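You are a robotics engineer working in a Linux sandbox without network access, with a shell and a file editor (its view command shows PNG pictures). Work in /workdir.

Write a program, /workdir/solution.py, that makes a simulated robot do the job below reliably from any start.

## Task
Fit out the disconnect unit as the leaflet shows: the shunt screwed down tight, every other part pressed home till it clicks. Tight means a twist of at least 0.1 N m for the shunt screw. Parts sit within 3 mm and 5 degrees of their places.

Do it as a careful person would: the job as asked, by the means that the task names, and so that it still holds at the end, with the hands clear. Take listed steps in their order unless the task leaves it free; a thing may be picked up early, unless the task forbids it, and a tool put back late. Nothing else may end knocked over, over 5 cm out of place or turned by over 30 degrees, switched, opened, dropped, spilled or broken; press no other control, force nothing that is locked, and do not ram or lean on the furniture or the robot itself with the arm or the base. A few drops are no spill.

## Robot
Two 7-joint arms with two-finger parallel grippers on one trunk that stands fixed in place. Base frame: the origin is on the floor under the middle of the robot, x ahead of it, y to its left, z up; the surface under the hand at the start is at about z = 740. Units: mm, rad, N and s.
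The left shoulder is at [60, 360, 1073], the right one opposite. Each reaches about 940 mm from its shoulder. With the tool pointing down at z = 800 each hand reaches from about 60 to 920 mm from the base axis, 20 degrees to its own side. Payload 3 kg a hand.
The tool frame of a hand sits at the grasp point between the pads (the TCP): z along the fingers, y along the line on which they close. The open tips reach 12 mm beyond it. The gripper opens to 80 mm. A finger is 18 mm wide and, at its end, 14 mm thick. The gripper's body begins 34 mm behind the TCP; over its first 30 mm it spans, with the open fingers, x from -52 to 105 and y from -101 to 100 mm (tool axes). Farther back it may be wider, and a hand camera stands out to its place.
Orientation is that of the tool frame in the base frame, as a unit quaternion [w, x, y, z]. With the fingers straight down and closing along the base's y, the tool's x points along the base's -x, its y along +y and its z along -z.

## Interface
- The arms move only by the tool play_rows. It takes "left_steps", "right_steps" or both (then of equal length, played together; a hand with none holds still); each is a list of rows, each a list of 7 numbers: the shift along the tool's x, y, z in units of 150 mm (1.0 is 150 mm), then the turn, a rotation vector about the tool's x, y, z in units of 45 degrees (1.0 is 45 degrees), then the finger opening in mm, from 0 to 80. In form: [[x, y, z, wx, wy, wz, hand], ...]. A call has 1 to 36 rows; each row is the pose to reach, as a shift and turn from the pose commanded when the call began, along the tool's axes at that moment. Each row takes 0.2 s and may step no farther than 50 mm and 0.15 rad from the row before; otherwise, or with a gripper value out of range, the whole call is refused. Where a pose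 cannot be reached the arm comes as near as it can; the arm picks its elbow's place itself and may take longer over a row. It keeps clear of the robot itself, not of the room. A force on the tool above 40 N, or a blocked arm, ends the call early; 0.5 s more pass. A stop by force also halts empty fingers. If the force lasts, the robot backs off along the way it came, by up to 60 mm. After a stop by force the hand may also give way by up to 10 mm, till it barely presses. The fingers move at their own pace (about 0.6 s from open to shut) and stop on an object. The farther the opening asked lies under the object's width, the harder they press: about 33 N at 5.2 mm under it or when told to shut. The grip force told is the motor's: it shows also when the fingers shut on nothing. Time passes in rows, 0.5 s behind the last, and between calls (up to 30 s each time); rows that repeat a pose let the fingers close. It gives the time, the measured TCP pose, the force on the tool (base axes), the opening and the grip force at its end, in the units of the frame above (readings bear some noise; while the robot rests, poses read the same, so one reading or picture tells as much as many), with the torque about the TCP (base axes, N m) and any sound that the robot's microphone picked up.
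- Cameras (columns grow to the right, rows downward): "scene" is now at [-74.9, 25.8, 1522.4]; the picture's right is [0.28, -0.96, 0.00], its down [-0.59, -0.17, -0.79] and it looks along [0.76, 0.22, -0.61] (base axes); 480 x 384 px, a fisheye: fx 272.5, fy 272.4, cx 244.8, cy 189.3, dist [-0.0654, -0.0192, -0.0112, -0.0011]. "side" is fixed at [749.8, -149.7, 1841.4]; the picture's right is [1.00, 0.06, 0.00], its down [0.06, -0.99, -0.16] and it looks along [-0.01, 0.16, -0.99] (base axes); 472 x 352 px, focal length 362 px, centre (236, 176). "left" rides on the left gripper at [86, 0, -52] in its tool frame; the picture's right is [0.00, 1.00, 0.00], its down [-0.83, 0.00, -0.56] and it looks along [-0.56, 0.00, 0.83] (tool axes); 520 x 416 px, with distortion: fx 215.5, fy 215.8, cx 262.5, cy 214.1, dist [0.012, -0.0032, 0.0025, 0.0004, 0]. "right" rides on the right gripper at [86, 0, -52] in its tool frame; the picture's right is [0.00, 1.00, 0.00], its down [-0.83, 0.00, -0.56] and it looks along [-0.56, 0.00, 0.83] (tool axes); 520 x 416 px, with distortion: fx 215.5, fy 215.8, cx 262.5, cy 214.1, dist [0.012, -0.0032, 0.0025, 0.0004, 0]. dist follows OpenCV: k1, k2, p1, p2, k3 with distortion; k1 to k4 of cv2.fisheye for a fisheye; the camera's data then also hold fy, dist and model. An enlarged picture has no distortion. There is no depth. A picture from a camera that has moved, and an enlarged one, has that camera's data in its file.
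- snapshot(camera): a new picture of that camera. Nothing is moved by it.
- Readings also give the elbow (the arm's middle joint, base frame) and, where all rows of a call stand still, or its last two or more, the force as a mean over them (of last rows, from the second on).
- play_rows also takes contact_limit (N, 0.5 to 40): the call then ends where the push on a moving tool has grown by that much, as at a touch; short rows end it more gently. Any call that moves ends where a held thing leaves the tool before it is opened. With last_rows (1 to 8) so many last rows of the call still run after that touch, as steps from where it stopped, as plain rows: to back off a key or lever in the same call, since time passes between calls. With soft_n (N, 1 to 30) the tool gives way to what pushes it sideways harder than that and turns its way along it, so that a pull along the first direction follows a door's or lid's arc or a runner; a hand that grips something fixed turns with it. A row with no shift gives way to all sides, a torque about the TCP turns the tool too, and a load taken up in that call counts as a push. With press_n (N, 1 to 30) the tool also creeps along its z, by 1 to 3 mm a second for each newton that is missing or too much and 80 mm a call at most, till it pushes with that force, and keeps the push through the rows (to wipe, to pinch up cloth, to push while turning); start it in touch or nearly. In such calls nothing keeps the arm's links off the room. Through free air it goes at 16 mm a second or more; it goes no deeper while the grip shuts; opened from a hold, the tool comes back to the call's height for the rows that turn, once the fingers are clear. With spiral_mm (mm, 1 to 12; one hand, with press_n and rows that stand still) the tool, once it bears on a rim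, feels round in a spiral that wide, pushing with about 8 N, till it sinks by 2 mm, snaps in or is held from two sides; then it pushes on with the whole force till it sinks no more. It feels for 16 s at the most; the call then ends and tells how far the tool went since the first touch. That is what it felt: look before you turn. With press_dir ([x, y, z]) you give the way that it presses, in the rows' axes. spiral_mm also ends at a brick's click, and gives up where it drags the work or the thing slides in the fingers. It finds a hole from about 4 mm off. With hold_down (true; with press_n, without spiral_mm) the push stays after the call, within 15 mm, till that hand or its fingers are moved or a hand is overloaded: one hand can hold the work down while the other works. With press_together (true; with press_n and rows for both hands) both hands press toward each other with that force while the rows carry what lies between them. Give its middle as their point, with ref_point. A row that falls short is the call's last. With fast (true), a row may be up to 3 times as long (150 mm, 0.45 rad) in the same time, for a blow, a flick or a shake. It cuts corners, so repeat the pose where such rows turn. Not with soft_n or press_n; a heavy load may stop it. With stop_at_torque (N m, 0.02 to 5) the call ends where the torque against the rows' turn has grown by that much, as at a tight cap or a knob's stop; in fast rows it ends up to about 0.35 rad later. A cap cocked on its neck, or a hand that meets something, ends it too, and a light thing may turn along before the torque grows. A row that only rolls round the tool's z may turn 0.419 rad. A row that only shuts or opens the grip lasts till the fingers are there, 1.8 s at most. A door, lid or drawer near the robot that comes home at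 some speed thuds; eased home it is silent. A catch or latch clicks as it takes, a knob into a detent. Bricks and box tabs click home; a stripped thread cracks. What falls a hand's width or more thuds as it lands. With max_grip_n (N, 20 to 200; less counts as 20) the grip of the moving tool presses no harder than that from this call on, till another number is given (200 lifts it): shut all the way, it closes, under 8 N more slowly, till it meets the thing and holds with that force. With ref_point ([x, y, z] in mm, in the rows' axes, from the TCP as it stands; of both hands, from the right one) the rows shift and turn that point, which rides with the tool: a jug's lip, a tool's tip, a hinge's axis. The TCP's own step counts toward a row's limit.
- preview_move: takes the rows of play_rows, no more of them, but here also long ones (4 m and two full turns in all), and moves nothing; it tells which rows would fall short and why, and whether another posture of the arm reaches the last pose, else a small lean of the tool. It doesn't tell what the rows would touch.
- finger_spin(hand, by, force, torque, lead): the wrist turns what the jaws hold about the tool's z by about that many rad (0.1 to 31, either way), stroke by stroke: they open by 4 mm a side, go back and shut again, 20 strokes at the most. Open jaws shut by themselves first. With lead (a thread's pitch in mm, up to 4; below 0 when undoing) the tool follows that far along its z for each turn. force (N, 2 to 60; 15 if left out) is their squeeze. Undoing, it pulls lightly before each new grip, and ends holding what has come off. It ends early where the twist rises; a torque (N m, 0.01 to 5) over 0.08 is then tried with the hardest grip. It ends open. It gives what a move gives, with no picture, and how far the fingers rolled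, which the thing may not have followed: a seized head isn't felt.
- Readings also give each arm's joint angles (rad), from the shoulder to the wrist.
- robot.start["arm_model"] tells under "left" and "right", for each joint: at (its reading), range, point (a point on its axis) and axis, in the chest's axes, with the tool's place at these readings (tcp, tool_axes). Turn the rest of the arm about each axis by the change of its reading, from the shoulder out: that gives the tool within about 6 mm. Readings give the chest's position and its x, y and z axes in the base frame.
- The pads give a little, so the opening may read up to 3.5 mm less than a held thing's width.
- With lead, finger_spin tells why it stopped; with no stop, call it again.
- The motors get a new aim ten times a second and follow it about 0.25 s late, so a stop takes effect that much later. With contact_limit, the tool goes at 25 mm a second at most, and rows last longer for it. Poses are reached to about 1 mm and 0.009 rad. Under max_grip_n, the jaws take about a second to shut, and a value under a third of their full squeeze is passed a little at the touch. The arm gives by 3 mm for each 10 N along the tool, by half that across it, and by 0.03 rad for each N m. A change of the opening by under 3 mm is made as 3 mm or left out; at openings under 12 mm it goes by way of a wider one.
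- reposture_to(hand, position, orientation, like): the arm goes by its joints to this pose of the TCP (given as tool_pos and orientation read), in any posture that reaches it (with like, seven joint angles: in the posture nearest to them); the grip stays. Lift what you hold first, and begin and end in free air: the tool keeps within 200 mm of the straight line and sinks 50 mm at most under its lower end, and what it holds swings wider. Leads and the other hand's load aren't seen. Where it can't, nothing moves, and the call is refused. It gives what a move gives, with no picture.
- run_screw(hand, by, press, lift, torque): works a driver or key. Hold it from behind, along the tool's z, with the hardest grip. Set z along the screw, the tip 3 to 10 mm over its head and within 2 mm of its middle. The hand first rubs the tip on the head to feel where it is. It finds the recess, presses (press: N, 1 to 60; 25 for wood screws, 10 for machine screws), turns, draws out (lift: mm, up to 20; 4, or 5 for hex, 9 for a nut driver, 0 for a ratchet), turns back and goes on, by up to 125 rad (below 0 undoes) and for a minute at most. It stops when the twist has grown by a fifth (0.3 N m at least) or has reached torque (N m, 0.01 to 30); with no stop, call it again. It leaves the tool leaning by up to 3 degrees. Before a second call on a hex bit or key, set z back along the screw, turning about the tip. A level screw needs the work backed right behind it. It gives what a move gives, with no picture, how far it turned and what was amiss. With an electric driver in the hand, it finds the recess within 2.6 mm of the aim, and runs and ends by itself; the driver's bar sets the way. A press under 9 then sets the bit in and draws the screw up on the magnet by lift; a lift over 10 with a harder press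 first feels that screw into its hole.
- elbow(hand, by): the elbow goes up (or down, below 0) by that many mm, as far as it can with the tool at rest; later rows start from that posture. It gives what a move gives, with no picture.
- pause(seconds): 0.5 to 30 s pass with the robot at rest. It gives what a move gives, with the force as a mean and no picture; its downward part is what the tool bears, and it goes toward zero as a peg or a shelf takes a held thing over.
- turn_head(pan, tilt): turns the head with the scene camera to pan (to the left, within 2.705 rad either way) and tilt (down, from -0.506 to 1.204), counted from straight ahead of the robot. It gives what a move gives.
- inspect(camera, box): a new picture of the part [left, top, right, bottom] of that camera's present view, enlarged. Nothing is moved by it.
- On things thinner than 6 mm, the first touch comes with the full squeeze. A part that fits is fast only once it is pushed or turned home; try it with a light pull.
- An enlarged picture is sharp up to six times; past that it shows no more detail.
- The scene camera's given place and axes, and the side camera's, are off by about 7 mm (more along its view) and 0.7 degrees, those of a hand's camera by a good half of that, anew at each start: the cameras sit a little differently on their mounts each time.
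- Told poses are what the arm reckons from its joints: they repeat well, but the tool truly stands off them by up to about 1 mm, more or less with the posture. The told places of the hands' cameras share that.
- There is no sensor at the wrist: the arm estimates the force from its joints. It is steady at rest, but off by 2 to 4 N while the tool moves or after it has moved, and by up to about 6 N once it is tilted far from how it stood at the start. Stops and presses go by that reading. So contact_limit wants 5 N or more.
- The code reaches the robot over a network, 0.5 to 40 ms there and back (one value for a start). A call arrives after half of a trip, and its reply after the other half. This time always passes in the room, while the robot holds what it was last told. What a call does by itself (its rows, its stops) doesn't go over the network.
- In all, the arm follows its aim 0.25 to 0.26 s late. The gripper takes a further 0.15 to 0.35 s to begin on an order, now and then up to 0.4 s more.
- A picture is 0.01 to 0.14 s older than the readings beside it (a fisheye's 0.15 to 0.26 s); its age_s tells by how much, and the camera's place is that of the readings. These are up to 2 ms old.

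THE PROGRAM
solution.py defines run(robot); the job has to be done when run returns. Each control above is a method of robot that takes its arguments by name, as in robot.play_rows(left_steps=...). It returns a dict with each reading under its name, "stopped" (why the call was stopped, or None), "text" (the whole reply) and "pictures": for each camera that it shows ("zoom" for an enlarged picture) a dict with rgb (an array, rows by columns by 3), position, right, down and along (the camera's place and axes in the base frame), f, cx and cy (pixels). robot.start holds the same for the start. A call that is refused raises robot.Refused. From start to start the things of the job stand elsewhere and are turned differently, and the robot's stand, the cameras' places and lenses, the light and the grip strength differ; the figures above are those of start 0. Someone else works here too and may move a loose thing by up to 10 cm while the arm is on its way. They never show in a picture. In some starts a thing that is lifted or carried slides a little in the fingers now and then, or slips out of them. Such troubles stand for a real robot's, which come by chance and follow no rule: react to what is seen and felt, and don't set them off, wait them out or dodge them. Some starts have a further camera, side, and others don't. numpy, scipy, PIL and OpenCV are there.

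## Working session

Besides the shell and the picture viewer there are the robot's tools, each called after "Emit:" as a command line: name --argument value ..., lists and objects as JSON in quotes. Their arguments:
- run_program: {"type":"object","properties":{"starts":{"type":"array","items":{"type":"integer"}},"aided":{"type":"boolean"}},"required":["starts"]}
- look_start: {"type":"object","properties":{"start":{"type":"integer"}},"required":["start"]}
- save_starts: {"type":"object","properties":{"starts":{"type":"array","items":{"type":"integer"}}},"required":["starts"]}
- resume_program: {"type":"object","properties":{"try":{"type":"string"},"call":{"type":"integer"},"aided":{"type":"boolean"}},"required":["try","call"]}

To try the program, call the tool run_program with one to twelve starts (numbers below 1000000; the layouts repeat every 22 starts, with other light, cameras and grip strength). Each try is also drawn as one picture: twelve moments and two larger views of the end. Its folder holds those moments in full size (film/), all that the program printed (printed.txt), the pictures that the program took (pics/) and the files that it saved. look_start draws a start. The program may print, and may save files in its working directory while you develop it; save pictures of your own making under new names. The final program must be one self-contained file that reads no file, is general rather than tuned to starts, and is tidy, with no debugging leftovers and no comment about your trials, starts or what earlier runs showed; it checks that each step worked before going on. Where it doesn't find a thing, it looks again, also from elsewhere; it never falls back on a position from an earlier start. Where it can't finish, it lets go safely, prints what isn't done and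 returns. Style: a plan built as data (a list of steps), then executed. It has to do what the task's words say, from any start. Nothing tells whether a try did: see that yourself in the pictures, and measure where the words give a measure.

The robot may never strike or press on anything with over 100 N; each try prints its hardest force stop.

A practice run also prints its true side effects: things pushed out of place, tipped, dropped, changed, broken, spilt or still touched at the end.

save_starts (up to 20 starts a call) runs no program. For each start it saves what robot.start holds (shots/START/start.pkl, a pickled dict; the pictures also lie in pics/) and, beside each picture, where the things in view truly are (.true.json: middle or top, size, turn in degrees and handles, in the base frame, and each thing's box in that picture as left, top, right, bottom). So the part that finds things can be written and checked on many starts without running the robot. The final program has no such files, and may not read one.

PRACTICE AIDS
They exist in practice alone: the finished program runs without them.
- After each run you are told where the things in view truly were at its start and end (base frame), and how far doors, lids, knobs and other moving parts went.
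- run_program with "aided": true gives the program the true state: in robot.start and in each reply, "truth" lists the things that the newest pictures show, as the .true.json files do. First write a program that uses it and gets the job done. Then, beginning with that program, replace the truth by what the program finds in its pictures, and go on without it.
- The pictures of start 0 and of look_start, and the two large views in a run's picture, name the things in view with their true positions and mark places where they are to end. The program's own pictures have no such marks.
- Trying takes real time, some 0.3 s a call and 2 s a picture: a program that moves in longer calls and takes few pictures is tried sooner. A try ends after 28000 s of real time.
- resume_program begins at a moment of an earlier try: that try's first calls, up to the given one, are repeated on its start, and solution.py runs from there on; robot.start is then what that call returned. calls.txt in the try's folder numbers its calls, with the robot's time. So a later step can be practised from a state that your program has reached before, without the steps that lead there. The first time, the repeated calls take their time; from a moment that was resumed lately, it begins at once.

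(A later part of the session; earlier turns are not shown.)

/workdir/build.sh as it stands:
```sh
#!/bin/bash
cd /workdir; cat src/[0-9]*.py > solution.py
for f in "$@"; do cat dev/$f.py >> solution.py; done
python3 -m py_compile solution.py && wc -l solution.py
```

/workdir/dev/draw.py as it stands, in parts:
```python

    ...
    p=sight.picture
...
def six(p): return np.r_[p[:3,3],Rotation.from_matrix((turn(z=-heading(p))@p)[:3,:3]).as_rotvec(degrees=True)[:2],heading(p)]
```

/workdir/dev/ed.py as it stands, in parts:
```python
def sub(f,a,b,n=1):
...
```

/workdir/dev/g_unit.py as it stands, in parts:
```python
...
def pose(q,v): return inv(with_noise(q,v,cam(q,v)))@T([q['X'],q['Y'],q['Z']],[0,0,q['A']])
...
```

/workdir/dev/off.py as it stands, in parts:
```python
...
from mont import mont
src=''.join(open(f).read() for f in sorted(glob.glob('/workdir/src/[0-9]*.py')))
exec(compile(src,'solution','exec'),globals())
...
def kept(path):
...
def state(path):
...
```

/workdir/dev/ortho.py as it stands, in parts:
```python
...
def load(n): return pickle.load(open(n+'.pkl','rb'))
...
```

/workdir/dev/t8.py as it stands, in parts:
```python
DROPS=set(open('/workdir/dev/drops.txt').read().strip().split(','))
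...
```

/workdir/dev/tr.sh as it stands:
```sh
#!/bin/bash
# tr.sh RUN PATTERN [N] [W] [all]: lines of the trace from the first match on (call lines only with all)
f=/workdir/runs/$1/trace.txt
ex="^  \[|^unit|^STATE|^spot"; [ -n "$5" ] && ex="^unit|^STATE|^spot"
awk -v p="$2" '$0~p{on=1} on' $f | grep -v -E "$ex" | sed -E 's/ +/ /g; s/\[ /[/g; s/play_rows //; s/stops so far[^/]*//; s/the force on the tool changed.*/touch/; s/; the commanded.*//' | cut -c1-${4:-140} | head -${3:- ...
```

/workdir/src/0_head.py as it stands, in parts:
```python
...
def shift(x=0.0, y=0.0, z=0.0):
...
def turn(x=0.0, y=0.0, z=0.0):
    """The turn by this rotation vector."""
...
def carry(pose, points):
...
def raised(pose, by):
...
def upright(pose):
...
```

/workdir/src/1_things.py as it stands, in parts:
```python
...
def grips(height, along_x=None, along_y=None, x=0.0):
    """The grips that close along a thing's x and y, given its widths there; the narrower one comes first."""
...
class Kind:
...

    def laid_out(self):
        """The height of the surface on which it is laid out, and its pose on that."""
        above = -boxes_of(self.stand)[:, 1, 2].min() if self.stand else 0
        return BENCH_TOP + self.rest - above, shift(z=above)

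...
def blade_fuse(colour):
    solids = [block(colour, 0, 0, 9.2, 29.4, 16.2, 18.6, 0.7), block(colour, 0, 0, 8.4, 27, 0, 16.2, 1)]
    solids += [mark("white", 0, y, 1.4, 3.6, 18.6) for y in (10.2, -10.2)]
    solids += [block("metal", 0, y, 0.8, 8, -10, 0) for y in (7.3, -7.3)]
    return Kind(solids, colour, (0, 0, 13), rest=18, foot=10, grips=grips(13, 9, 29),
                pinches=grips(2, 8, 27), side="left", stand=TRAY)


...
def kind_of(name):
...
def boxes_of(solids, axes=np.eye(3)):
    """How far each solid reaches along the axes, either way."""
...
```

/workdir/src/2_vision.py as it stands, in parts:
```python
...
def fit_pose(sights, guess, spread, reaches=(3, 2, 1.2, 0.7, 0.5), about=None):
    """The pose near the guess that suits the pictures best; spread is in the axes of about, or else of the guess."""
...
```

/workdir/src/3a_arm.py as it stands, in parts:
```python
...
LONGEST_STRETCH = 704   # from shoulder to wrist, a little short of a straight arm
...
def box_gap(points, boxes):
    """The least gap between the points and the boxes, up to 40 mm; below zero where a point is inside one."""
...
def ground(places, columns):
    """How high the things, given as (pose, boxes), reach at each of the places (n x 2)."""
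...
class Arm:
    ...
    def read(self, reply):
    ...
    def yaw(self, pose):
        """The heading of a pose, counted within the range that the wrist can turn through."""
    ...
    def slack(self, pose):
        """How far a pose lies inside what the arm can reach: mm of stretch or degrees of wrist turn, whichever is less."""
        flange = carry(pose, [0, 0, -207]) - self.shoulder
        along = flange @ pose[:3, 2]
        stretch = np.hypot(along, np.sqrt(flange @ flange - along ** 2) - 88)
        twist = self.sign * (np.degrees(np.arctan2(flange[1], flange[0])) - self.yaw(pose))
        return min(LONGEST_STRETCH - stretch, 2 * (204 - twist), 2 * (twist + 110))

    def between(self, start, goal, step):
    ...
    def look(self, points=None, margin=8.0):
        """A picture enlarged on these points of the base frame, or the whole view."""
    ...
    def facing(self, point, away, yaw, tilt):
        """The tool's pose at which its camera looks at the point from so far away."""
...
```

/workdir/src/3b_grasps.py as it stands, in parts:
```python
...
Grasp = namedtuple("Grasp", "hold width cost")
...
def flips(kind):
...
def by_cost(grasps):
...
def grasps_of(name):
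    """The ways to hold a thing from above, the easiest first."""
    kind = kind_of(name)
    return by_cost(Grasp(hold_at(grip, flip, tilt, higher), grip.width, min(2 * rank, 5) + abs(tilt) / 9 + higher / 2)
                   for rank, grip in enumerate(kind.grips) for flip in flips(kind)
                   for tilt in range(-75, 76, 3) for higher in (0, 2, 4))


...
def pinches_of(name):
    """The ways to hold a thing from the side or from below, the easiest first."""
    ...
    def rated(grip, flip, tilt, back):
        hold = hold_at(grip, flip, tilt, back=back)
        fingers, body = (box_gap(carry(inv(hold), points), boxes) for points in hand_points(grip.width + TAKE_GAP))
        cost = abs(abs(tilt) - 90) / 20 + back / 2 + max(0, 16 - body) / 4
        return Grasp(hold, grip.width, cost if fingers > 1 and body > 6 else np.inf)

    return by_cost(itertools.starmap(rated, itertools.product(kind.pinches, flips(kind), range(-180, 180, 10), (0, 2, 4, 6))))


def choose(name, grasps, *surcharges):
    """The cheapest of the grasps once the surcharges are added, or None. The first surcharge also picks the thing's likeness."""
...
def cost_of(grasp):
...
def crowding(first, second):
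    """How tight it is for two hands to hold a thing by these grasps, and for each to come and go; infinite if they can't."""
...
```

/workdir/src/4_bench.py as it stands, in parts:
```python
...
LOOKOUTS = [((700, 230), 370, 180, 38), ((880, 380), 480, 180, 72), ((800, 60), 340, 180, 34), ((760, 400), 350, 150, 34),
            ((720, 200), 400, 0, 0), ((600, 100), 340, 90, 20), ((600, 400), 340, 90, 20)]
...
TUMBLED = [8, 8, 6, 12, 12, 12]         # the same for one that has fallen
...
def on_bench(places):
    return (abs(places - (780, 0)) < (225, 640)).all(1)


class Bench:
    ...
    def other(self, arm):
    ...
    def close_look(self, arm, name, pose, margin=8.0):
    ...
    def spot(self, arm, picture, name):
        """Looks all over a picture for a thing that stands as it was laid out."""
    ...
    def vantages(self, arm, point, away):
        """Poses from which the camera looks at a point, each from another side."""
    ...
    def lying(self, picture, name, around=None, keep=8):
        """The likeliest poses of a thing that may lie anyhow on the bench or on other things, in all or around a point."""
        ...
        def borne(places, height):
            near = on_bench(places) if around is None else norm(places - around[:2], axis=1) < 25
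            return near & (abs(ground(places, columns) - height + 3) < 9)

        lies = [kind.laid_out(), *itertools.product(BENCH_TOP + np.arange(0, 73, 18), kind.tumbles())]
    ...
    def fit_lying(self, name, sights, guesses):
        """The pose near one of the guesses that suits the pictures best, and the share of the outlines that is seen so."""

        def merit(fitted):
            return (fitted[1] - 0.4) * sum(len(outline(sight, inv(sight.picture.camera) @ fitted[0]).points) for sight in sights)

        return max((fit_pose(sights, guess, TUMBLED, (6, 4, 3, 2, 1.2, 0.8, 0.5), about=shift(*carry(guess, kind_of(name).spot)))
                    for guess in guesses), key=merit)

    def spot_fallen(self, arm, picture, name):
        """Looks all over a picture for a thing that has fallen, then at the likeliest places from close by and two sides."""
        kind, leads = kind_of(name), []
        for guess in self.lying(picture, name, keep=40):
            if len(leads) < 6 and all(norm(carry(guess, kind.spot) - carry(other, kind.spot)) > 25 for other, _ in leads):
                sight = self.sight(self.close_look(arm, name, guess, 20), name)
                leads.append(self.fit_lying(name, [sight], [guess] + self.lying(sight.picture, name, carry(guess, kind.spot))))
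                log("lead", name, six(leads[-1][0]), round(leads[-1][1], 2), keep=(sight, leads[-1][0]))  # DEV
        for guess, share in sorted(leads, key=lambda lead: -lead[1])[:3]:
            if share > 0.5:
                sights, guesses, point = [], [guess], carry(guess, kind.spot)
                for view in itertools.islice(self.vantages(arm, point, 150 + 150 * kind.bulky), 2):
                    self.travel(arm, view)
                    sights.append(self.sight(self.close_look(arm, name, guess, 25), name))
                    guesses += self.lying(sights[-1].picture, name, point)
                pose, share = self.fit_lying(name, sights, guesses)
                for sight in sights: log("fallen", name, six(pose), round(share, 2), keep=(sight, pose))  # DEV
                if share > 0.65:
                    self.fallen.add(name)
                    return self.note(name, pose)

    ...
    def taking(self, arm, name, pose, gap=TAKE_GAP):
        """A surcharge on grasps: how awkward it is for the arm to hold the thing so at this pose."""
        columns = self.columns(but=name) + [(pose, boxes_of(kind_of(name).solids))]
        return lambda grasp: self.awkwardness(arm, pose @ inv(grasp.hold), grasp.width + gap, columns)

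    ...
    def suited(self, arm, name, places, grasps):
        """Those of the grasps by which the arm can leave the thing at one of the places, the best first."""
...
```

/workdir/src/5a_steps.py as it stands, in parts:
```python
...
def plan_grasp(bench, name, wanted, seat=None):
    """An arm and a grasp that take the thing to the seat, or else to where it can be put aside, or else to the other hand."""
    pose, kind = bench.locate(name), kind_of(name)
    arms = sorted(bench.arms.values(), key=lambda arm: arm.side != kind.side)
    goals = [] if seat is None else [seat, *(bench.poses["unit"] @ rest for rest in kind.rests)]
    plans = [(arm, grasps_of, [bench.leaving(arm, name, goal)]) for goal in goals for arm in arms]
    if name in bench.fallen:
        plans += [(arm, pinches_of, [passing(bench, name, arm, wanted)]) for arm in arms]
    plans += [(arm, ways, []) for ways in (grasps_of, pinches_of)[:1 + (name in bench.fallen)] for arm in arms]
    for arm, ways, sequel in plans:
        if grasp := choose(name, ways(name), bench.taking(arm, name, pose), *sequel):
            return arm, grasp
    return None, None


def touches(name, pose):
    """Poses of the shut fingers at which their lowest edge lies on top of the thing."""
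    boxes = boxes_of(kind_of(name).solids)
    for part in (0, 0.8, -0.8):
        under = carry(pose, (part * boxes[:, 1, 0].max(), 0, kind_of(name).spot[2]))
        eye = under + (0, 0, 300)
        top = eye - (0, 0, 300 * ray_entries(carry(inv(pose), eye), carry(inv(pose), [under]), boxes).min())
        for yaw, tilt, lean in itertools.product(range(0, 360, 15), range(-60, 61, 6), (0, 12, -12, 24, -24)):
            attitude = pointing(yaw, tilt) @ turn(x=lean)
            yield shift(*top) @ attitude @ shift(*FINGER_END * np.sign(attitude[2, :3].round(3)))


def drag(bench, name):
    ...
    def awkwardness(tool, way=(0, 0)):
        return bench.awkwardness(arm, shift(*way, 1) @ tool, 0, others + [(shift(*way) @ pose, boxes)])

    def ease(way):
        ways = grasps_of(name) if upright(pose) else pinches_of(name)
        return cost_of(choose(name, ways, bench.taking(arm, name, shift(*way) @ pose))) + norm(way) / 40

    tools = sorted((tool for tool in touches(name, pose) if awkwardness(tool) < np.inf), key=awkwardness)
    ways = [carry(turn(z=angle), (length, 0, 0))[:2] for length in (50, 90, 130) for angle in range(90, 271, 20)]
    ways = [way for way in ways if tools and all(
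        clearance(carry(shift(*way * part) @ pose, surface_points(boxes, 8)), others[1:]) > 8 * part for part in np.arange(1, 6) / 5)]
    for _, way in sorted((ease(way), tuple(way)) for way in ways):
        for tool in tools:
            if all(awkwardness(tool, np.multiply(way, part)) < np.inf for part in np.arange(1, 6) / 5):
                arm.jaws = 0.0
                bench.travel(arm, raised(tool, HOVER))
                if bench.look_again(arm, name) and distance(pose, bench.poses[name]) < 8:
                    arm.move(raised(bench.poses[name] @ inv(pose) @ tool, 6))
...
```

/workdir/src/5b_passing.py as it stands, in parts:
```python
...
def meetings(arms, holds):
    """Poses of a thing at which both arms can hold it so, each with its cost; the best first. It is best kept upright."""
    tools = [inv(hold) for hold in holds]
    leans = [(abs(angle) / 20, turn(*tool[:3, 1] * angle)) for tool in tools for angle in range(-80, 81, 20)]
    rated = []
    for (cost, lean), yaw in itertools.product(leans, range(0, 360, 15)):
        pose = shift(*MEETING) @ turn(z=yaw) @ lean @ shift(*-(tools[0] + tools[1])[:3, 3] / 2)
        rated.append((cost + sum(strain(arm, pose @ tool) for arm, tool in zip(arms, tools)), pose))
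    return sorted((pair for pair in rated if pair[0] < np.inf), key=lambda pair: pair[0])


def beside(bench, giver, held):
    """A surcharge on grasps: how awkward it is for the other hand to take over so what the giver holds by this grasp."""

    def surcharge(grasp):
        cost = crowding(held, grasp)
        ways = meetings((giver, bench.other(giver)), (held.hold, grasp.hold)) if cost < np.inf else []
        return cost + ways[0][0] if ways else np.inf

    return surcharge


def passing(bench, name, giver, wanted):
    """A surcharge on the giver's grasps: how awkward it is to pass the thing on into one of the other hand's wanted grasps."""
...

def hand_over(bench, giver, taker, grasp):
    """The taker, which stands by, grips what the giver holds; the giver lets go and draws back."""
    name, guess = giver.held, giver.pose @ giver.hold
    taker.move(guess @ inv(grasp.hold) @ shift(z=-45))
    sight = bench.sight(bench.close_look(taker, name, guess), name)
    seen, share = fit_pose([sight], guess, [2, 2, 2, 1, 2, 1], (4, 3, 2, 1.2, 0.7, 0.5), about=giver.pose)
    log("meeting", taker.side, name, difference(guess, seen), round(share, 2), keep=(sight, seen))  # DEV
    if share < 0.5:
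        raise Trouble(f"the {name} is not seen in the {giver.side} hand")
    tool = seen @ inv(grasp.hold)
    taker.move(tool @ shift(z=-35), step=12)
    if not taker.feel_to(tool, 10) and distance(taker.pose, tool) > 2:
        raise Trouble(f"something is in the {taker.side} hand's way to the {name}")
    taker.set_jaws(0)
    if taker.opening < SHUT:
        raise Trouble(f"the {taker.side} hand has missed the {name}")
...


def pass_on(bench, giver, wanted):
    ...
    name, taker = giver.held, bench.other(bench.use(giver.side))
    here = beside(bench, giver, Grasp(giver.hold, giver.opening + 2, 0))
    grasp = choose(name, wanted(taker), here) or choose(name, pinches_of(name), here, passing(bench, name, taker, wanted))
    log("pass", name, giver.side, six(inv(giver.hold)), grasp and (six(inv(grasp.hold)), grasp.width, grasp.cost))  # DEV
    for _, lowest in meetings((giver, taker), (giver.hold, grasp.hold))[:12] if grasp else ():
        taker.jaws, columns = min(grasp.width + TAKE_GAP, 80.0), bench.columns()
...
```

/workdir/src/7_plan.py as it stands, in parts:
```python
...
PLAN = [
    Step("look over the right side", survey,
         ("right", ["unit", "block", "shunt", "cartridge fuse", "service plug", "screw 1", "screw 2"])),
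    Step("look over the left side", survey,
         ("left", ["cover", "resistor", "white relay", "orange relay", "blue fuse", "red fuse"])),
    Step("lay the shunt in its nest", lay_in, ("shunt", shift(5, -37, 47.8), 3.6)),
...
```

Emit:
run_program --starts '[202]' --aided true

```text
start 202: the program ran to its end; ended at 2254 s after 741 calls; force stops 6, the hardest at 50 N; side effects: none; picture: runs/035_start202/film.png
truly, at the start (base frame, mm): copper shunt middle [887.0, -227.0, 750.0], turned -101.0 degrees; shunt screw middle [767.0, -332.0, 762.0], turned -86.0 degrees; shunt screw middle [769.0, -362.0, 762.0], turned -86.0 degrees; cartridge fuse middle [763.0, -270.0, 771.0], turned -86.0 degrees; precharge resistor middle [688.0, 152.0, 761.0], turned -94.0 degrees; precharge relay middle [701.0, 337.0, 765.0], turned -94.0 degrees; heater relay middle [698.0, 287.0, 765.0], turned -94.0 degrees; large blade fuse middle [694.0, 240.0, 763.0], turned -94.0 degrees; large blade fuse middle [692.0, 206.0, 763.0], turned -94.0 degrees; clear cover middle [851.0, 300.0, 776.0], turned -88.0 degrees; service plug middle [772.0, -408.0, 771.0], turned -86.0 degrees; relay holder middle [694.0, 240.0, 749.0], turned -94.0 degrees
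truly, at the end (base frame, mm): copper shunt middle [733.0, -55.0, 797.0], turned -90.0 degrees; shunt screw middle [733.0, -81.0, 791.0], turned 158.0 degrees; shunt screw middle [588.0, -277.0, 748.0], turned -23.0 degrees; cartridge fuse middle [770.0, -60.0, 793.0], turned -90.0 degrees; precharge resistor middle [807.0, -76.0, 790.0], turned -90.0 degrees; precharge relay middle [734.0, 152.0, 754.0], turned 85.0 degrees; heater relay middle [800.0, -8.0, 796.0], turned -89.0 degrees; large blade fuse middle [739.0, 116.0, 744.0], turned -164.0 degrees; large blade fuse middle [742.0, 441.0, 744.0], turned -180.0 degrees; clear cover middle [832.0, 92.0, 798.0], turned -84.0 degrees; service plug middle [772.0, -323.0, 780.0], turned -87.0 degrees
truly, parts that move: way bar (green end pushed in: it drives in; red: o slides from -5 (shut) to 5 (open) mm: 5 at the start, 5 to 5 on the way, 5 at the end; electric cross screwdriver shaft turns from 0 (shut) to 360 (open) degrees: -0 at the start, -10022 to -0 on the way, -10022 at the end
lay the shunt in its nest: dropped for practice
stand the second screw in the shunt: dropped for practice
stand the second screw in the shunt: the right arm fell short of its goal
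stand the second screw in the shunt: the right arm fell short of its goal
tighten the second screw: the right arm was stopped: stopped in row 4 (right hand): the force on the tool passed its limit at 49 N (the readings are from after the stop); the commanded pose is now the measured one
tighten the second screw: the right arm was stopped: stopped in row 3 (right hand): the force on the tool passed its limit at 50 N (the readings are from after the stop); the commanded pose is now the measured one
tighten the second screw: the screw 2 is not down tight (it turns freely and follows no thread)
press the resistor home: dropped for practice
press the cartridge fuse home: dropped for practice
press the white relay home: dropped for practice
press the orange relay home: dropped for practice
press the orange relay home: no hand can get at the orange relay
press the orange relay home: no hand can get at the orange relay
press the blue fuse home: dropped for practice
press the blue fuse home: no hand can get at the blue fuse
press the blue fuse home: the blue fuse can't be passed to the right hand
press the red fuse home: dropped for practice
press the red fuse home: no hand can get at the red fuse
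press the red fuse home: no hand can get at the red fuse
press the cover home: dropped for practice
press the cover home: the left arm was stopped: stopped in row 1 (left hand): the force on the tool passed its limit at 44 N (the readings are from after the stop); the commanded pose is now the measured one
press the cover home: the left arm fell short of its goal
press the service plug home: dropped for practice
press the service plug home: the right arm was stopped: stopped in row 1 (right hand): the force on the tool passed its limit at 40 N (the readings are from after the stop); the commanded pose is now the measured one
press the service plug home: the right arm was stopped: stopped in row 1 (right hand): the force on the tool passed its limit at 41 N (the readings are from after the stop); the commanded pose is now the measured one
FAILED ['stand the second screw in the shunt', 'tighten the second screw', 'press the orange relay home', 'press the blue fuse home', 'press the red fuse home', 'press the cover home', 'press the service plug home']
```

```bash
cd /workdir; dev/ds.sh 035_start202
```

```text
DROPPED shunt [830 -164 849 -0 -0 -101]
fallen shunt [875 -222 740 -0 0 46] 1.0 k008
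DROPPED screw 2 [738 -84 867 -0 0 -24]
fallen screw 2 [588 -276 747 0 180 99] 0.66 k024
TROUBLE 3 the right arm fell short of its goal call 145
TROUBLE 4 the right arm fell short of its goal call 152
pass driver right [0 0 205 -0 -156 -90] ([2 -0 130 0 80 180 ]), 42, (4.81))
meeting left driver [0.1 -0.2 1.0 -0.0 0.1 -0.2] 0.99 k031
pass driver left [2 0 130 0 80 -180] ([0 0 200 0 180 -90]), 42, (1.44))
meeting right driver [-0.2 -0.6 -0.5 0.1 -0.0 0.0] 0.97 k034
TROUBLE 5 the right arm was stopped: stopped in row 4 (right hand): the force on the tool passed its limit at 49 N (the readings are from after the st
TROUBLE 6 the right arm was stopped: stopped in row 3 (right hand): the force on the tool passed its limit at 50 N (the readings are from after the st
pass driver right [-0 0 197 -0 177 -90] ([2 -0 130 0 80 180 ]), 42, (4.08))
meeting left driver [0.5 -0.1 1.6 -0.2 -0.1 -0.5] 0.98 k046
pass driver left [2 0 130 -0 80 -180] ([0 0 200 0 180 -90]), 42, (1.44))
meeting right driver [0.2 -0.1 -0.8 -0.0 -0.2 0.1] 0.97 k049
TROUBLE 7 the screw 2 is not down tight (it turns freely and follows no thread) call 289
pass driver right [-0 -1 201 -0 180 -91] ([-2 0 130 0 90 -0]), 42, (7.37))
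meeting left driver [-0.9 -0.8 0.5 -0.1 0.3 -0.9] 1.0 k059
pass driver left [-3 -0 130 -0 90 0 ] ([-0 -1 205 -0 156 90 ]), 42, (4.14))
meeting right driver [-0.6 -0.7 -1.9 -0.2 0.2 0.3] 0.96 k062
DROPPED resistor [718 94 845 0 0 -74]
fallen resistor [698 131 767 0 1 106] 0.98 k075
DROPPED cartridge fuse [769 -121 867 -0 -0 -67 ]
fallen cartridge fuse [733 -223 748 -0 1 10] 0.85 k088
fallen cartridge fuse [685 -217 747 -2 0 7 ] 0.94 k097
DROPPED white relay [758 113 826 -0 -0 -54]
fallen white relay [750 138 752 -1 0 -54] 0.91 k108
DROPPED orange relay [759 161 820 0 0 -90]
fallen orange relay [746 161 755 -1 91 -105] 0.9 k118
TROUBLE 12 no hand can get at the orange relay call 547
fallen orange relay [745 161 755 -1 92 -105] 0.89 k121
TROUBLE 13 no hand can get at the orange relay call 556
DROPPED blue fuse [705 152 840 -0 0 -99]
fallen blue fuse [695 175 763 -3 -89 80] 0.8 k127
TROUBLE 15 no hand can get at the blue fuse call 582
fallen blue fuse [695 175 764 -3 -89 80] 0.96 k131
pass blue fuse left [9 0 3 -0 88 -179] None
TROUBLE 16 the blue fuse can't be passed to the right hand call 600
DROPPED red fuse [742 43 837 -0 -0 -100]
fallen red fuse [743 121 746 1 -88 22] 0.85 k139
TROUBLE 18 no hand can get at the red fuse call 631
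fallen red fuse [743 121 746 1 -90 22] 0.89 k144
TROUBLE 19 no hand can get at the red fuse call 642
DROPPED cover [804 34 865 0 0 -108 ]
fallen cover [820 86 746 -11 -4 -84] 0.66 k154
TROUBLE 21 the left arm was stopped: stopped in row 1 (left hand): the force on the tool passed its limit at 44 N (the readings are from after the sto
TROUBLE 22 the left arm fell short of its goal call 695
DROPPED service plug [770 -257 860 0 0 -86]
fallen service plug [771 -318 778 0 -71 94] 0.84 k166
TROUBLE 24 the right arm was stopped: stopped in row 1 (right hand): the force on the tool passed its limit at 40 N (the readings are from after the s
TROUBLE 25 the right arm was stopped: stopped in row 1 (right hand): the force on the tool passed its limit at 41 N (the readings are from after the s
```

```bash
cd /workdir/runs/035_start202 && python3 ../../dev/mont.py /workdir/view/a.png 4 0.5 k008.jpg k024.jpg k075.jpg k088.jpg k108.jpg k118.jpg k127.jpg k139.jpg k154.jpg k155.jpg k166.jpg k167.jpg; grep -E "^TOOK" trace.txt | tr '\n' ' '
```

```text
TOOK 52 TOOK 46 TOOK 223 TOOK 38 TOOK 362 TOOK 190 TOOK 1250 TOOK 51 TOOK 143 TOOK 226 TOOK 364 TOOK 423 TOOK 211 TOOK 246 TOOK 111 TOOK 243 
```

View /workdir/view/a.png

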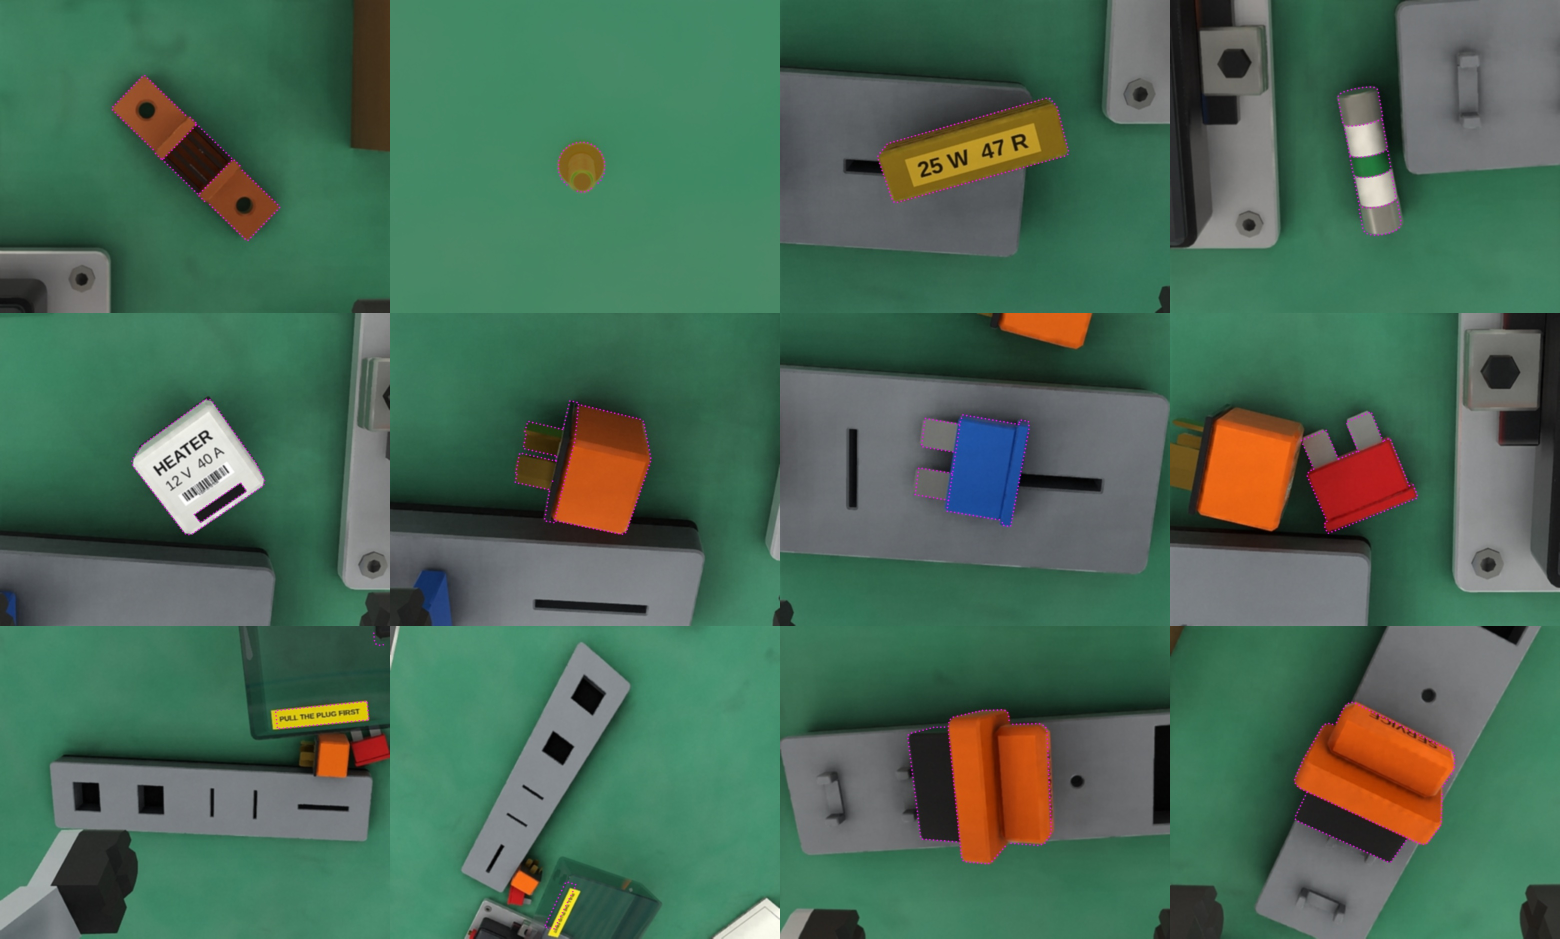

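```bash
cd /workdir && dev/tr.sh 035_start202 "fallen screw" 14 210 all | tail -11; echo; dev/tr.sh 035_start202 "fallen service" 22 170 all | tail -19; echo; dev/tr.sh 035_start202 "TROUBLE 15" 32 170 | tail -7
```

```text
measured screw 2 [1.22 -0.07 0.07 1.07 0.2 -0.29] 0.98 k026
seen screw 2 [1.22 -0.07 0.07 1.07 0.2 -0.29] tool [587.88 -276.93 762.47 -0.04 -143.22 -170.55] 6
 [143] 306.6 r p[588.2, -276.1, 802.4] F[0.2, -0.9, -1.5] o14.8 g0.0 right hand out of reach, approached as far as the arm can: row 1 (row 1: joint 6 at its end (1 is at the shoulder); short by 15.0 mm and 0.01
 [144] 307.3 r p[588.9, -276.7, 799.8] F[-0.3, -0.6, -1.4] o14.8 g0.1 right hand out of reach, approached as far as the arm can: row 1 (row 1: joint 6 at its end (1 is at the shoulder); short by 13.0 mm and 0.0
 [145] 308.0 r p[589.0, -276.1, 798.5] F[-0.2, -0.1, -0.7] o14.8 g0.1 right hand out of reach, approached as far as the arm can: row 1 (row 1: joint 6 at its end (1 is at the shoulder); short by 11.0 mm and 0.0
TROUBLE 3 the right arm fell short of its goal at ['lay_in', 'fetch', 'pick', 'move'] call 145
 [146] 309.1 l p[439.9, 420.3, 1090.0] F[1.3, -0.1, 0.1] o76.4 g0.1 
 [147] 310.2 r p[589.0, -276.0, 798.5] F[-0.3, 0.0, -0.8] o14.8 g0.1 
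== stand the second screw in the shunt
 [148] 341.1 r p[588.6, -277.3, 808.4] F[0.7, 1.4, -0.6] o14.8 g0.1 
measured screw 2 [-0.14 -0.14 0.12 0.46 -0.02 -0.36] 0.98 k027

 [728] 2227.1 r p[770.8, -303.0, 822.0] F[-0.1, 1.4, -1.3] o52.4 g0.0 
measured service plug [-0.05 -0.38 1.04 -0.11 -0.02 0.11] 0.97 k168
seen service plug [-0.05 -0.38 1.04 -0.11 -0.02 0.11] tool [770.93 -304.17 777.7 0.03 151.44 -86.38] 44
 [730] 2228.2 r p[770.4, -302.8, 803.5] F[0.4, 0.6, 0.1] o52.4 g0.0 / stopped in row 1 (right hand): the force on the tool passed its limit at 40 N (the readings are from
TROUBLE 24 the right arm was stopped: stopped in row 1 (right hand): the force on the tool passed its limit at 40 N (the readings are from after the stop)
 [731] 2229.3 l p[440.1, 420.1, 1090.2] F[1.1, 0.4, -0.5] o65.0 g0.0 
 [732] 2230.5 r p[770.4, -302.9, 803.7] F[0.3, 0.6, -0.1] o52.4 g0.1 
 [733] 2232.2 r p[770.2, -303.4, 838.1] F[0.0, 0.6, -0.8] o52.4 g0.1 
== press the service plug home
 [734] 2241.6 r p[770.7, -305.7, 821.0] F[-0.2, 1.2, -0.9] o52.4 g0.1 
measured service plug [-0.18 -0.02 -0.56 0.07 0.29 -0.03] 0.98 k169
seen service plug [-0.18 -0.02 -0.56 0.07 0.29 -0.03] tool [770.97 -304.67 775.53 0.01 151.16 -86.32] 44
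 [736] 2242.7 r p[770.3, -305.4, 804.6] F[-0.6, 0.5, 0.8] o52.4 g0.6 / stopped in row 1 (right hand): the force on the tool passed its limit at 41 N (the readings are fro
TROUBLE 25 the right arm was stopped: stopped in row 1 (right hand): the force on the tool passed its limit at 41 N (the readings are from after the stop)
 [737] 2243.8 l p[440.1, 420.1, 1090.2] F[1.3, 0.6, -0.9] o65.0 g0.0 
 [738] 2244.9 r p[770.4, -305.5, 804.7] F[0.1, 0.3, -0.3] o52.4 g0.0 
 [739] 2246.6 r p[770.4, -304.9, 839.6] F[0.2, 1.0, -1.1] o52.4 g0.0 
== put back what is held
TOOK 243

== press the red fuse home
lead red fuse [744.29 118.66 749.93 -3.04 -89.26 22.87] 0.95 k141
lead red fuse [801. 33.65 818.6 -4.38 -123.15 -89.87] 0.6 k142
lead red fuse [756.84 40.42 834.12 1.39 171.94 90.08] 0.71 k143
fallen red fuse [743.3 120.84 745.76 1.24 -89.51 22.19] 0.89 k144
fallen red fuse [743.3 120.84 745.76 1.24 -89.51 22.19] 0.89 k145
TROUBLE 19 no hand can get at the red fuse at ['press_home', 'fetch', 'pick', 'drag'] call 642
```

```bash
cd /workdir && cat > dev/o35.py <<'EOF'
exec(open('/workdir/dev/off.py').read())
st=pickle.load(open('/workdir/shots/0/start.pkl','rb')); print(np.round(st['arm_model']['right']['range'],2).tolist())
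def bend(arm,pose):
    flange=carry(pose,[0,0,-207])-arm.shoulder; z=pose[:3,2]
    far=norm(flange); out=flange/far; up=np.array([0,0,1])-out[2]*out; up/=norm(up)
    wrist=min(np.hypot(flange@z,np.sqrt(far**2-(flange@z)**2)-88),715)
    dip=np.degrees(np.arccos(np.clip((wrist**2+393**2-326**2)/(2*wrist*393),-1,1)))
    return np.degrees(np.arctan2(-z@up,z@out)),dip,wrist
rows=[]
for f in glob.glob('/workdir/runs/03[15]*/state_t*.pkl')+glob.glob('/workdir/runs/035*/state_[0-9]*.pkl'):
    b=state(f[14:-4])
    for a in b.arms.values():
        q=a.reply[a.side+'_joint angles']; rows.append((round(q[5],2),round(np.degrees(q[5])),round(q[4],2),*np.round(bend(a,a.pose)),round(a.pose[2,2],2)))
for r in sorted(set(rows))[:40:2]: print(*r)
EOF
python3 dev/o35.py
```

```text
[[-2.86, 2.86], [-1.73, 1.73], [-2.86, 2.86], [0.1, 3.04], [-2.86, 2.86], [-0.58, 3.12], [-3.65, 2.08]]
-0.57 -33 -0.0 40.0 50.0 378.0 -0.81
0.06 3 -0.7 66.0 48.0 404.0 -0.79
0.17 10 0.03 63.0 37.0 541.0 -0.94
0.22 13 -1.19 65.0 48.0 411.0 -0.79
0.29 17 -1.3 65.0 48.0 410.0 -0.79
0.33 19 -1.35 65.0 48.0 410.0 -0.79
0.54 31 0.85 60.0 22.0 658.0 -0.84
0.65 37 0.18 79.0 29.0 610.0 -0.99
0.72 41 0.31 80.0 27.0 625.0 -0.97
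0.78 45 0.45 86.0 32.0 588.0 -1.0
0.81 46 0.05 75.0 14.0 694.0 -0.92
0.82 47 -0.07 76.0 16.0 687.0 -0.98
0.84 48 -0.06 78.0 16.0 685.0 -0.98
0.88 50 -0.45 75.0 13.0 695.0 -0.92
0.89 51 0.2 77.0 12.0 699.0 -0.97
0.92 53 0.01 90.0 25.0 635.0 -0.88
0.96 55 0.09 83.0 14.0 692.0 -0.95
0.98 56 -0.06 89.0 21.0 664.0 -1.0
0.98 56 0.37 89.0 23.0 650.0 -1.0
1.01 58 -0.54 91.0 26.0 629.0 -1.0
```

```bash
cd /workdir && cat > /tmp/e5.py <<'EOF'
import sys; sys.path.insert(0,'/workdir/dev')
from ed import sub
f='3a_arm.py'
sub(f,'''        """How far a pose lies inside what the arm can reach: mm of stretch or degrees of wrist turn, whichever is less."""
        flange = carry(pose, [0, 0, -207]) - self.shoulder
        along = flange @ pose[:3, 2]
        stretch = np.hypot(along, np.sqrt(flange @ flange - along ** 2) - 88)
        twist = self.sign * (np.degrees(np.arctan2(flange[1], flange[0])) - self.yaw(pose))
        return min(LONGEST_STRETCH - stretch, 2 * (204 - twist), 2 * (twist + 110))
''','''        """How far a pose lies inside what the arm can reach: in mm of stretch, or half degrees of the wrist's turn or bend."""
        flange, fingers = carry(pose, [0, 0, -207]) - self.shoulder, pose[:3, 2]
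        along = flange @ fingers
        stretch = np.hypot(along, np.sqrt(flange @ flange - along ** 2) - 88)
        twist = self.sign * (np.degrees(np.arctan2(flange[1], flange[0])) - self.yaw(pose))
        outward = flange[:2] / norm(flange[:2])
        bend = np.degrees(np.arctan2(flange[2], flange[:2] @ outward) - np.arctan2(fingers[2], fingers[:2] @ outward))
        spare_bend = bend - 96 + 0.14 * stretch if fingers[2] < -0.5 else np.inf
        return min(LONGEST_STRETCH - stretch, 2 * (204 - twist), 2 * (twist + 110), 2 * spare_bend)
''')
f='3b_grasps.py'
sub(f,'''        cost = abs(abs(tilt) - 90) / 20 + back / 2 + max(0, 16 - body) / 4
        return Grasp(hold, grip.width, cost if fingers > 1 and body > 6 else np.inf)

    return by_cost(itertools.starmap(rated, itertools.product(kind.pinches, flips(kind), range(-180, 180, 10), (0, 2, 4, 6))))
''','''        pad = [(x, grip.width / 2 - 1.5, z) for x in (-5, 0, 5) for z in (0, 3, 6)]
        cost = abs(abs(tilt) - 90) / 20 + back / 2 + max(0, 16 - body) / 4
        return Grasp(hold, grip.width, cost if fingers > 1 and body > 6 and box_gap(carry(inv(hold), pad), boxes) < 0 else np.inf)

    ways = itertools.product(kind.pinches, flips(kind), range(-180, 180, 10), (0, 2, 4, 5, 6, 7, 8, 10, 13, 16))
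    return by_cost(itertools.starmap(rated, ways))
''')
f='1_things.py'
sub(f,'pinches=grips(2, 8, 27)','pinches=grips(2, 8, 27) + grips(-2, along_y=27)')
sub(f,'''    def laid_out(self):''','''    def radius(self):
        """How far it reaches from its spot."""
        return max(norm(solid.corners - self.spot, axis=1).max() for solid in self.solids if solid.colour)

    def laid_out(self):''')
f='4_bench.py'
sub(f,'''        columns = self.columns(but=name) + [(pose, boxes_of(kind_of(name).solids))]
        return lambda''','''        boxes = boxes_of(kind_of(name).solids)
        columns = self.columns(but=name) + [(raised(pose, -under), boxes) for under in ((0,) if upright(pose) else (0, 8, 16, 28))]
        return lambda''')
sub(f,'''        return max((fit_pose(sights, guess, TUMBLED, (6, 4, 3, 2, 1.2, 0.8, 0.5), about=shift(*carry(guess, kind_of(name).spot)))
                    for guess in guesses), key=merit)
''','''        kind = kind_of(name)
        reaches = (16, 11, 8) * kind.bulky + (6, 4, 3, 2, 1.2, 0.8, 0.5)
        return max((fit_pose(sights, guess, TUMBLED, reaches, about=shift(*carry(guess, kind.spot))) for guess in guesses), key=merit)
''')
sub(f,'''            return near & (abs(ground(places, columns) - height + 3) < 9)
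''','''            return near & (kind.clear | (abs(ground(places, columns) - height + 3) < 9))
''')
sub(f,'''            if len(leads) < 6 and all(norm(carry(guess, kind.spot) - carry(other, kind.spot)) > 25 for other, _ in leads):
                sight = self.sight(self.close_look(arm, name, guess, 20), name)
                leads.append(self.fit_lying(name, [sight], [guess] + self.lying(sight.picture, name, carry(guess, kind.spot))))
''','''            point = carry(guess, kind.spot)
            if len(leads) < 6 and all(norm(point - carry(other, kind.spot)) > 25 for other, _ in leads):
                sight = self.sight(arm.look(point, kind.radius() + 15), name)
                leads.append(self.fit_lying(name, [sight], [guess] + self.lying(sight.picture, name, point)))
''')
sub(f,'''self.sight(self.close_look(arm, name, guess, 25), name))''','''self.sight(arm.look(point, kind.radius() + 20), name))''')
sub(f,'''self.vantages(arm, point, 150 + 150 * kind.bulky)''','''self.vantages(arm, point, 120 + kind.radius())''')
f='5b_passing.py'
s=open('/workdir/src/'+f).read()
a=s.index('def beside('); b=s.index('def hand_over(')
s=s[:a]+'''def passing(name, wanted):
    """A surcharge on grasps: how tight it is for the other hand to take over by one of the wanted ones."""
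    return lambda held: cost_of(choose(name, wanted[:30], lambda grasp: 2 * crowding(held, grasp)))


'''+s[b:]
s=s.replace('''    here = beside(bench, giver, Grasp(giver.hold, giver.opening + 2, 0))
    grasp = choose(name, wanted(taker), here) or choose(name, pinches_of(name), here, passing(bench, name, taker, wanted))
''','''    beside = functools.partial(crowding, Grasp(giver.hold, giver.opening + 2, 0))
    grasp = choose(name, wanted(taker), beside) or choose(name, pinches_of(name), beside, passing(name, wanted(giver)))
''')
s=s.replace('''    """Poses of a thing at which both arms can hold it so, each with its cost; the best first. It is best kept upright."""''','''    """Poses of a thing at which both arms can hold it so, the best first. It is best kept upright."""''')
s=s.replace('''    return sorted((pair for pair in rated if pair[0] < np.inf), key=lambda pair: pair[0])''','''    return [pose for cost, pose in sorted(rated, key=lambda pair: pair[0]) if cost < np.inf]''')
s=s.replace("for _, lowest in meetings(","for lowest in meetings(")
s=s.replace('''    leans = [(abs(angle) / 20, turn(*tool[:3, 1] * angle)) for tool in tools for angle in range(-80, 81, 20)]
''','''    leans = [(0, turn())] + [(abs(angle) / 20, turn(*tool[:3, 1] * angle)) for tool in tools for angle in range(-80, 81, 20) if angle]
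''')
open('/workdir/src/'+f,'w').write(s)
f='5a_steps.py'
sub(f,"[passing(bench, name, arm, wanted)]","[passing(name, wanted(bench.other(arm)))]")
sub(f,"for length in (50, 90, 130) for angle in range(90, 271, 20)]","for length in (30, 50, 90, 130) for angle in range(0, 360, 20)]")
sub(f,"ways = [way for way in ways if tools and all(","ways = [way for way in ways if tools and on_bench([pose[:2, 3] + way - (60, 0), pose[:2, 3] + way]).all() and all(")
sub('4_bench.py',"return (abs(places - (780, 0)) < (225, 640)).all(1)","return (abs(np.subtract(places, (780, 0))) < (225, 640)).all(1)")
EOF
python3 /tmp/e5.py
cat > dev/o36.py <<'EOF'
exec(open('/workdir/dev/off.py').read())
def trial(run,st,name,k):
    b=state(run+'/state_'+st); p,d=kept(run+'/'+k); b.poses[name]=d['pose']; b.fallen.add(name)
    for a in b.arms.values(): a.held=None
    seats={s.arguments[0]:s.arguments[1] for s in PLAN if s.action in (lay_in,press_home)}
    seat=b.poses['unit']@seats[name]; t=time.time()
    wanted=functools.cache(lambda arm: b.suited(arm,name,[seat],grasps_of(name)[::3]))
    arm,g=plan_grasp(b,name,wanted,seat)
    print(name,[len(wanted(a)) for a in b.arms.values()],end=' ')
    if not g: print('NONE',round(time.time()-t)); return
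    print(arm.side,'tool',six(d['pose']@inv(g.hold)).round(),'grip',six(inv(g.hold)).round(),g.width,round(g.cost,1),round(time.time()-t))
    if abs(g.hold[2,2])>0.8 and g.hold[2,2]<0: return
    taker=b.other(arm); beside=functools.partial(crowding,g)
    h=choose(name,wanted(taker),beside) or choose(name,pinches_of(name),beside,passing(name,wanted(arm)))
    if not h: print('   no pass'); return
    M=meetings((arm,taker),(g.hold,h.hold))[0]
    print('   ->',six(inv(h.hold)).round(),round(h.cost,1),'fingers',(M@inv(g.hold))[:3,2],(M@inv(h.hold))[:3,2],round(time.time()-t))
if __name__=='__main__':
    b=state('035_start202/state_1')
    print([round(a.slack(a.facing((x,y*a.sign,740),away,-yaw*a.sign,tilt))) for a in b.arms.values() for (x,y),away,yaw,tilt in LOOKOUTS])
    for st,name,k in (('3','screw 2','k026'),('10','orange relay','k118'),('11','blue fuse','k127'),('12','red fuse','k144'),('14','service plug','k168')):
        trial('035_start202',st,name,k)
EOF
python3 dev/o36.py
```

```text
[51, 41, 102, 85, 152, 157, 140, 50, 43, 103, 85, 154, 149, 142]
screw 2 [22, 19] right tool [ 589. -277.  763.   -0.  177. -171.] grip [  0.  -0. -16.   0.   0. -90.] 6 6.6 29
   -> [  0.  -0.  10.   0. 180. 105.] 2.0 fingers [0.   0.87 0.5 ] [-0.   -0.87 -0.5 ] 29
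orange relay [65, 22] left tool [ 746.  162.  772.   -0.  161. -105.] grip [-17.   0.  -2.   0.  70.  -0.] 28 28.3 10
   -> [  -0.   -1.   18.   -0. -153.  -90.] 9.7 fingers [-0.   -0.94  0.34] [ 0.45 -0.   -0.89] 10
blue fuse [79, 57] left tool [ 694.  175.  773.    0.  169. -100.] grip [ 10.  -0.   0.   0.  80. 180.] 27 18.2 10
   -> [ -0.  -0.  19.   0. 180.  90.] 3.9 fingers [-0.25 -0.95  0.17] [-0.  0. -1.] 11
red fuse [84, 54] NONE 35
service plug [45, 101] right tool [ 771. -301.  788.    0.  161.  -86.] grip [ 15.  -0. -14.   0.  90. 180.] 44 13.3 8
   -> [   0.    1.   27.   -0. -147.   90.] 5.7 fingers [-0.5   0.87  0.  ] [-0.47 -0.27 -0.84] 8
```

```bash
cd /workdir && python3 - <<'EOF'
s=open('/workdir/dev/t8.py').read()
s=s.replace("        t=time.time()\n","        t=time.time()\n        if step.action in (tighten,return_driver) and 'driver' not in DROPS: continue\n        if 'driver' in DROPS and number>7: break\n")
open('/workdir/dev/t8.py','w').write(s)
EOF
./build.sh draw h snap t8
```

```text
1792 solution.py
```

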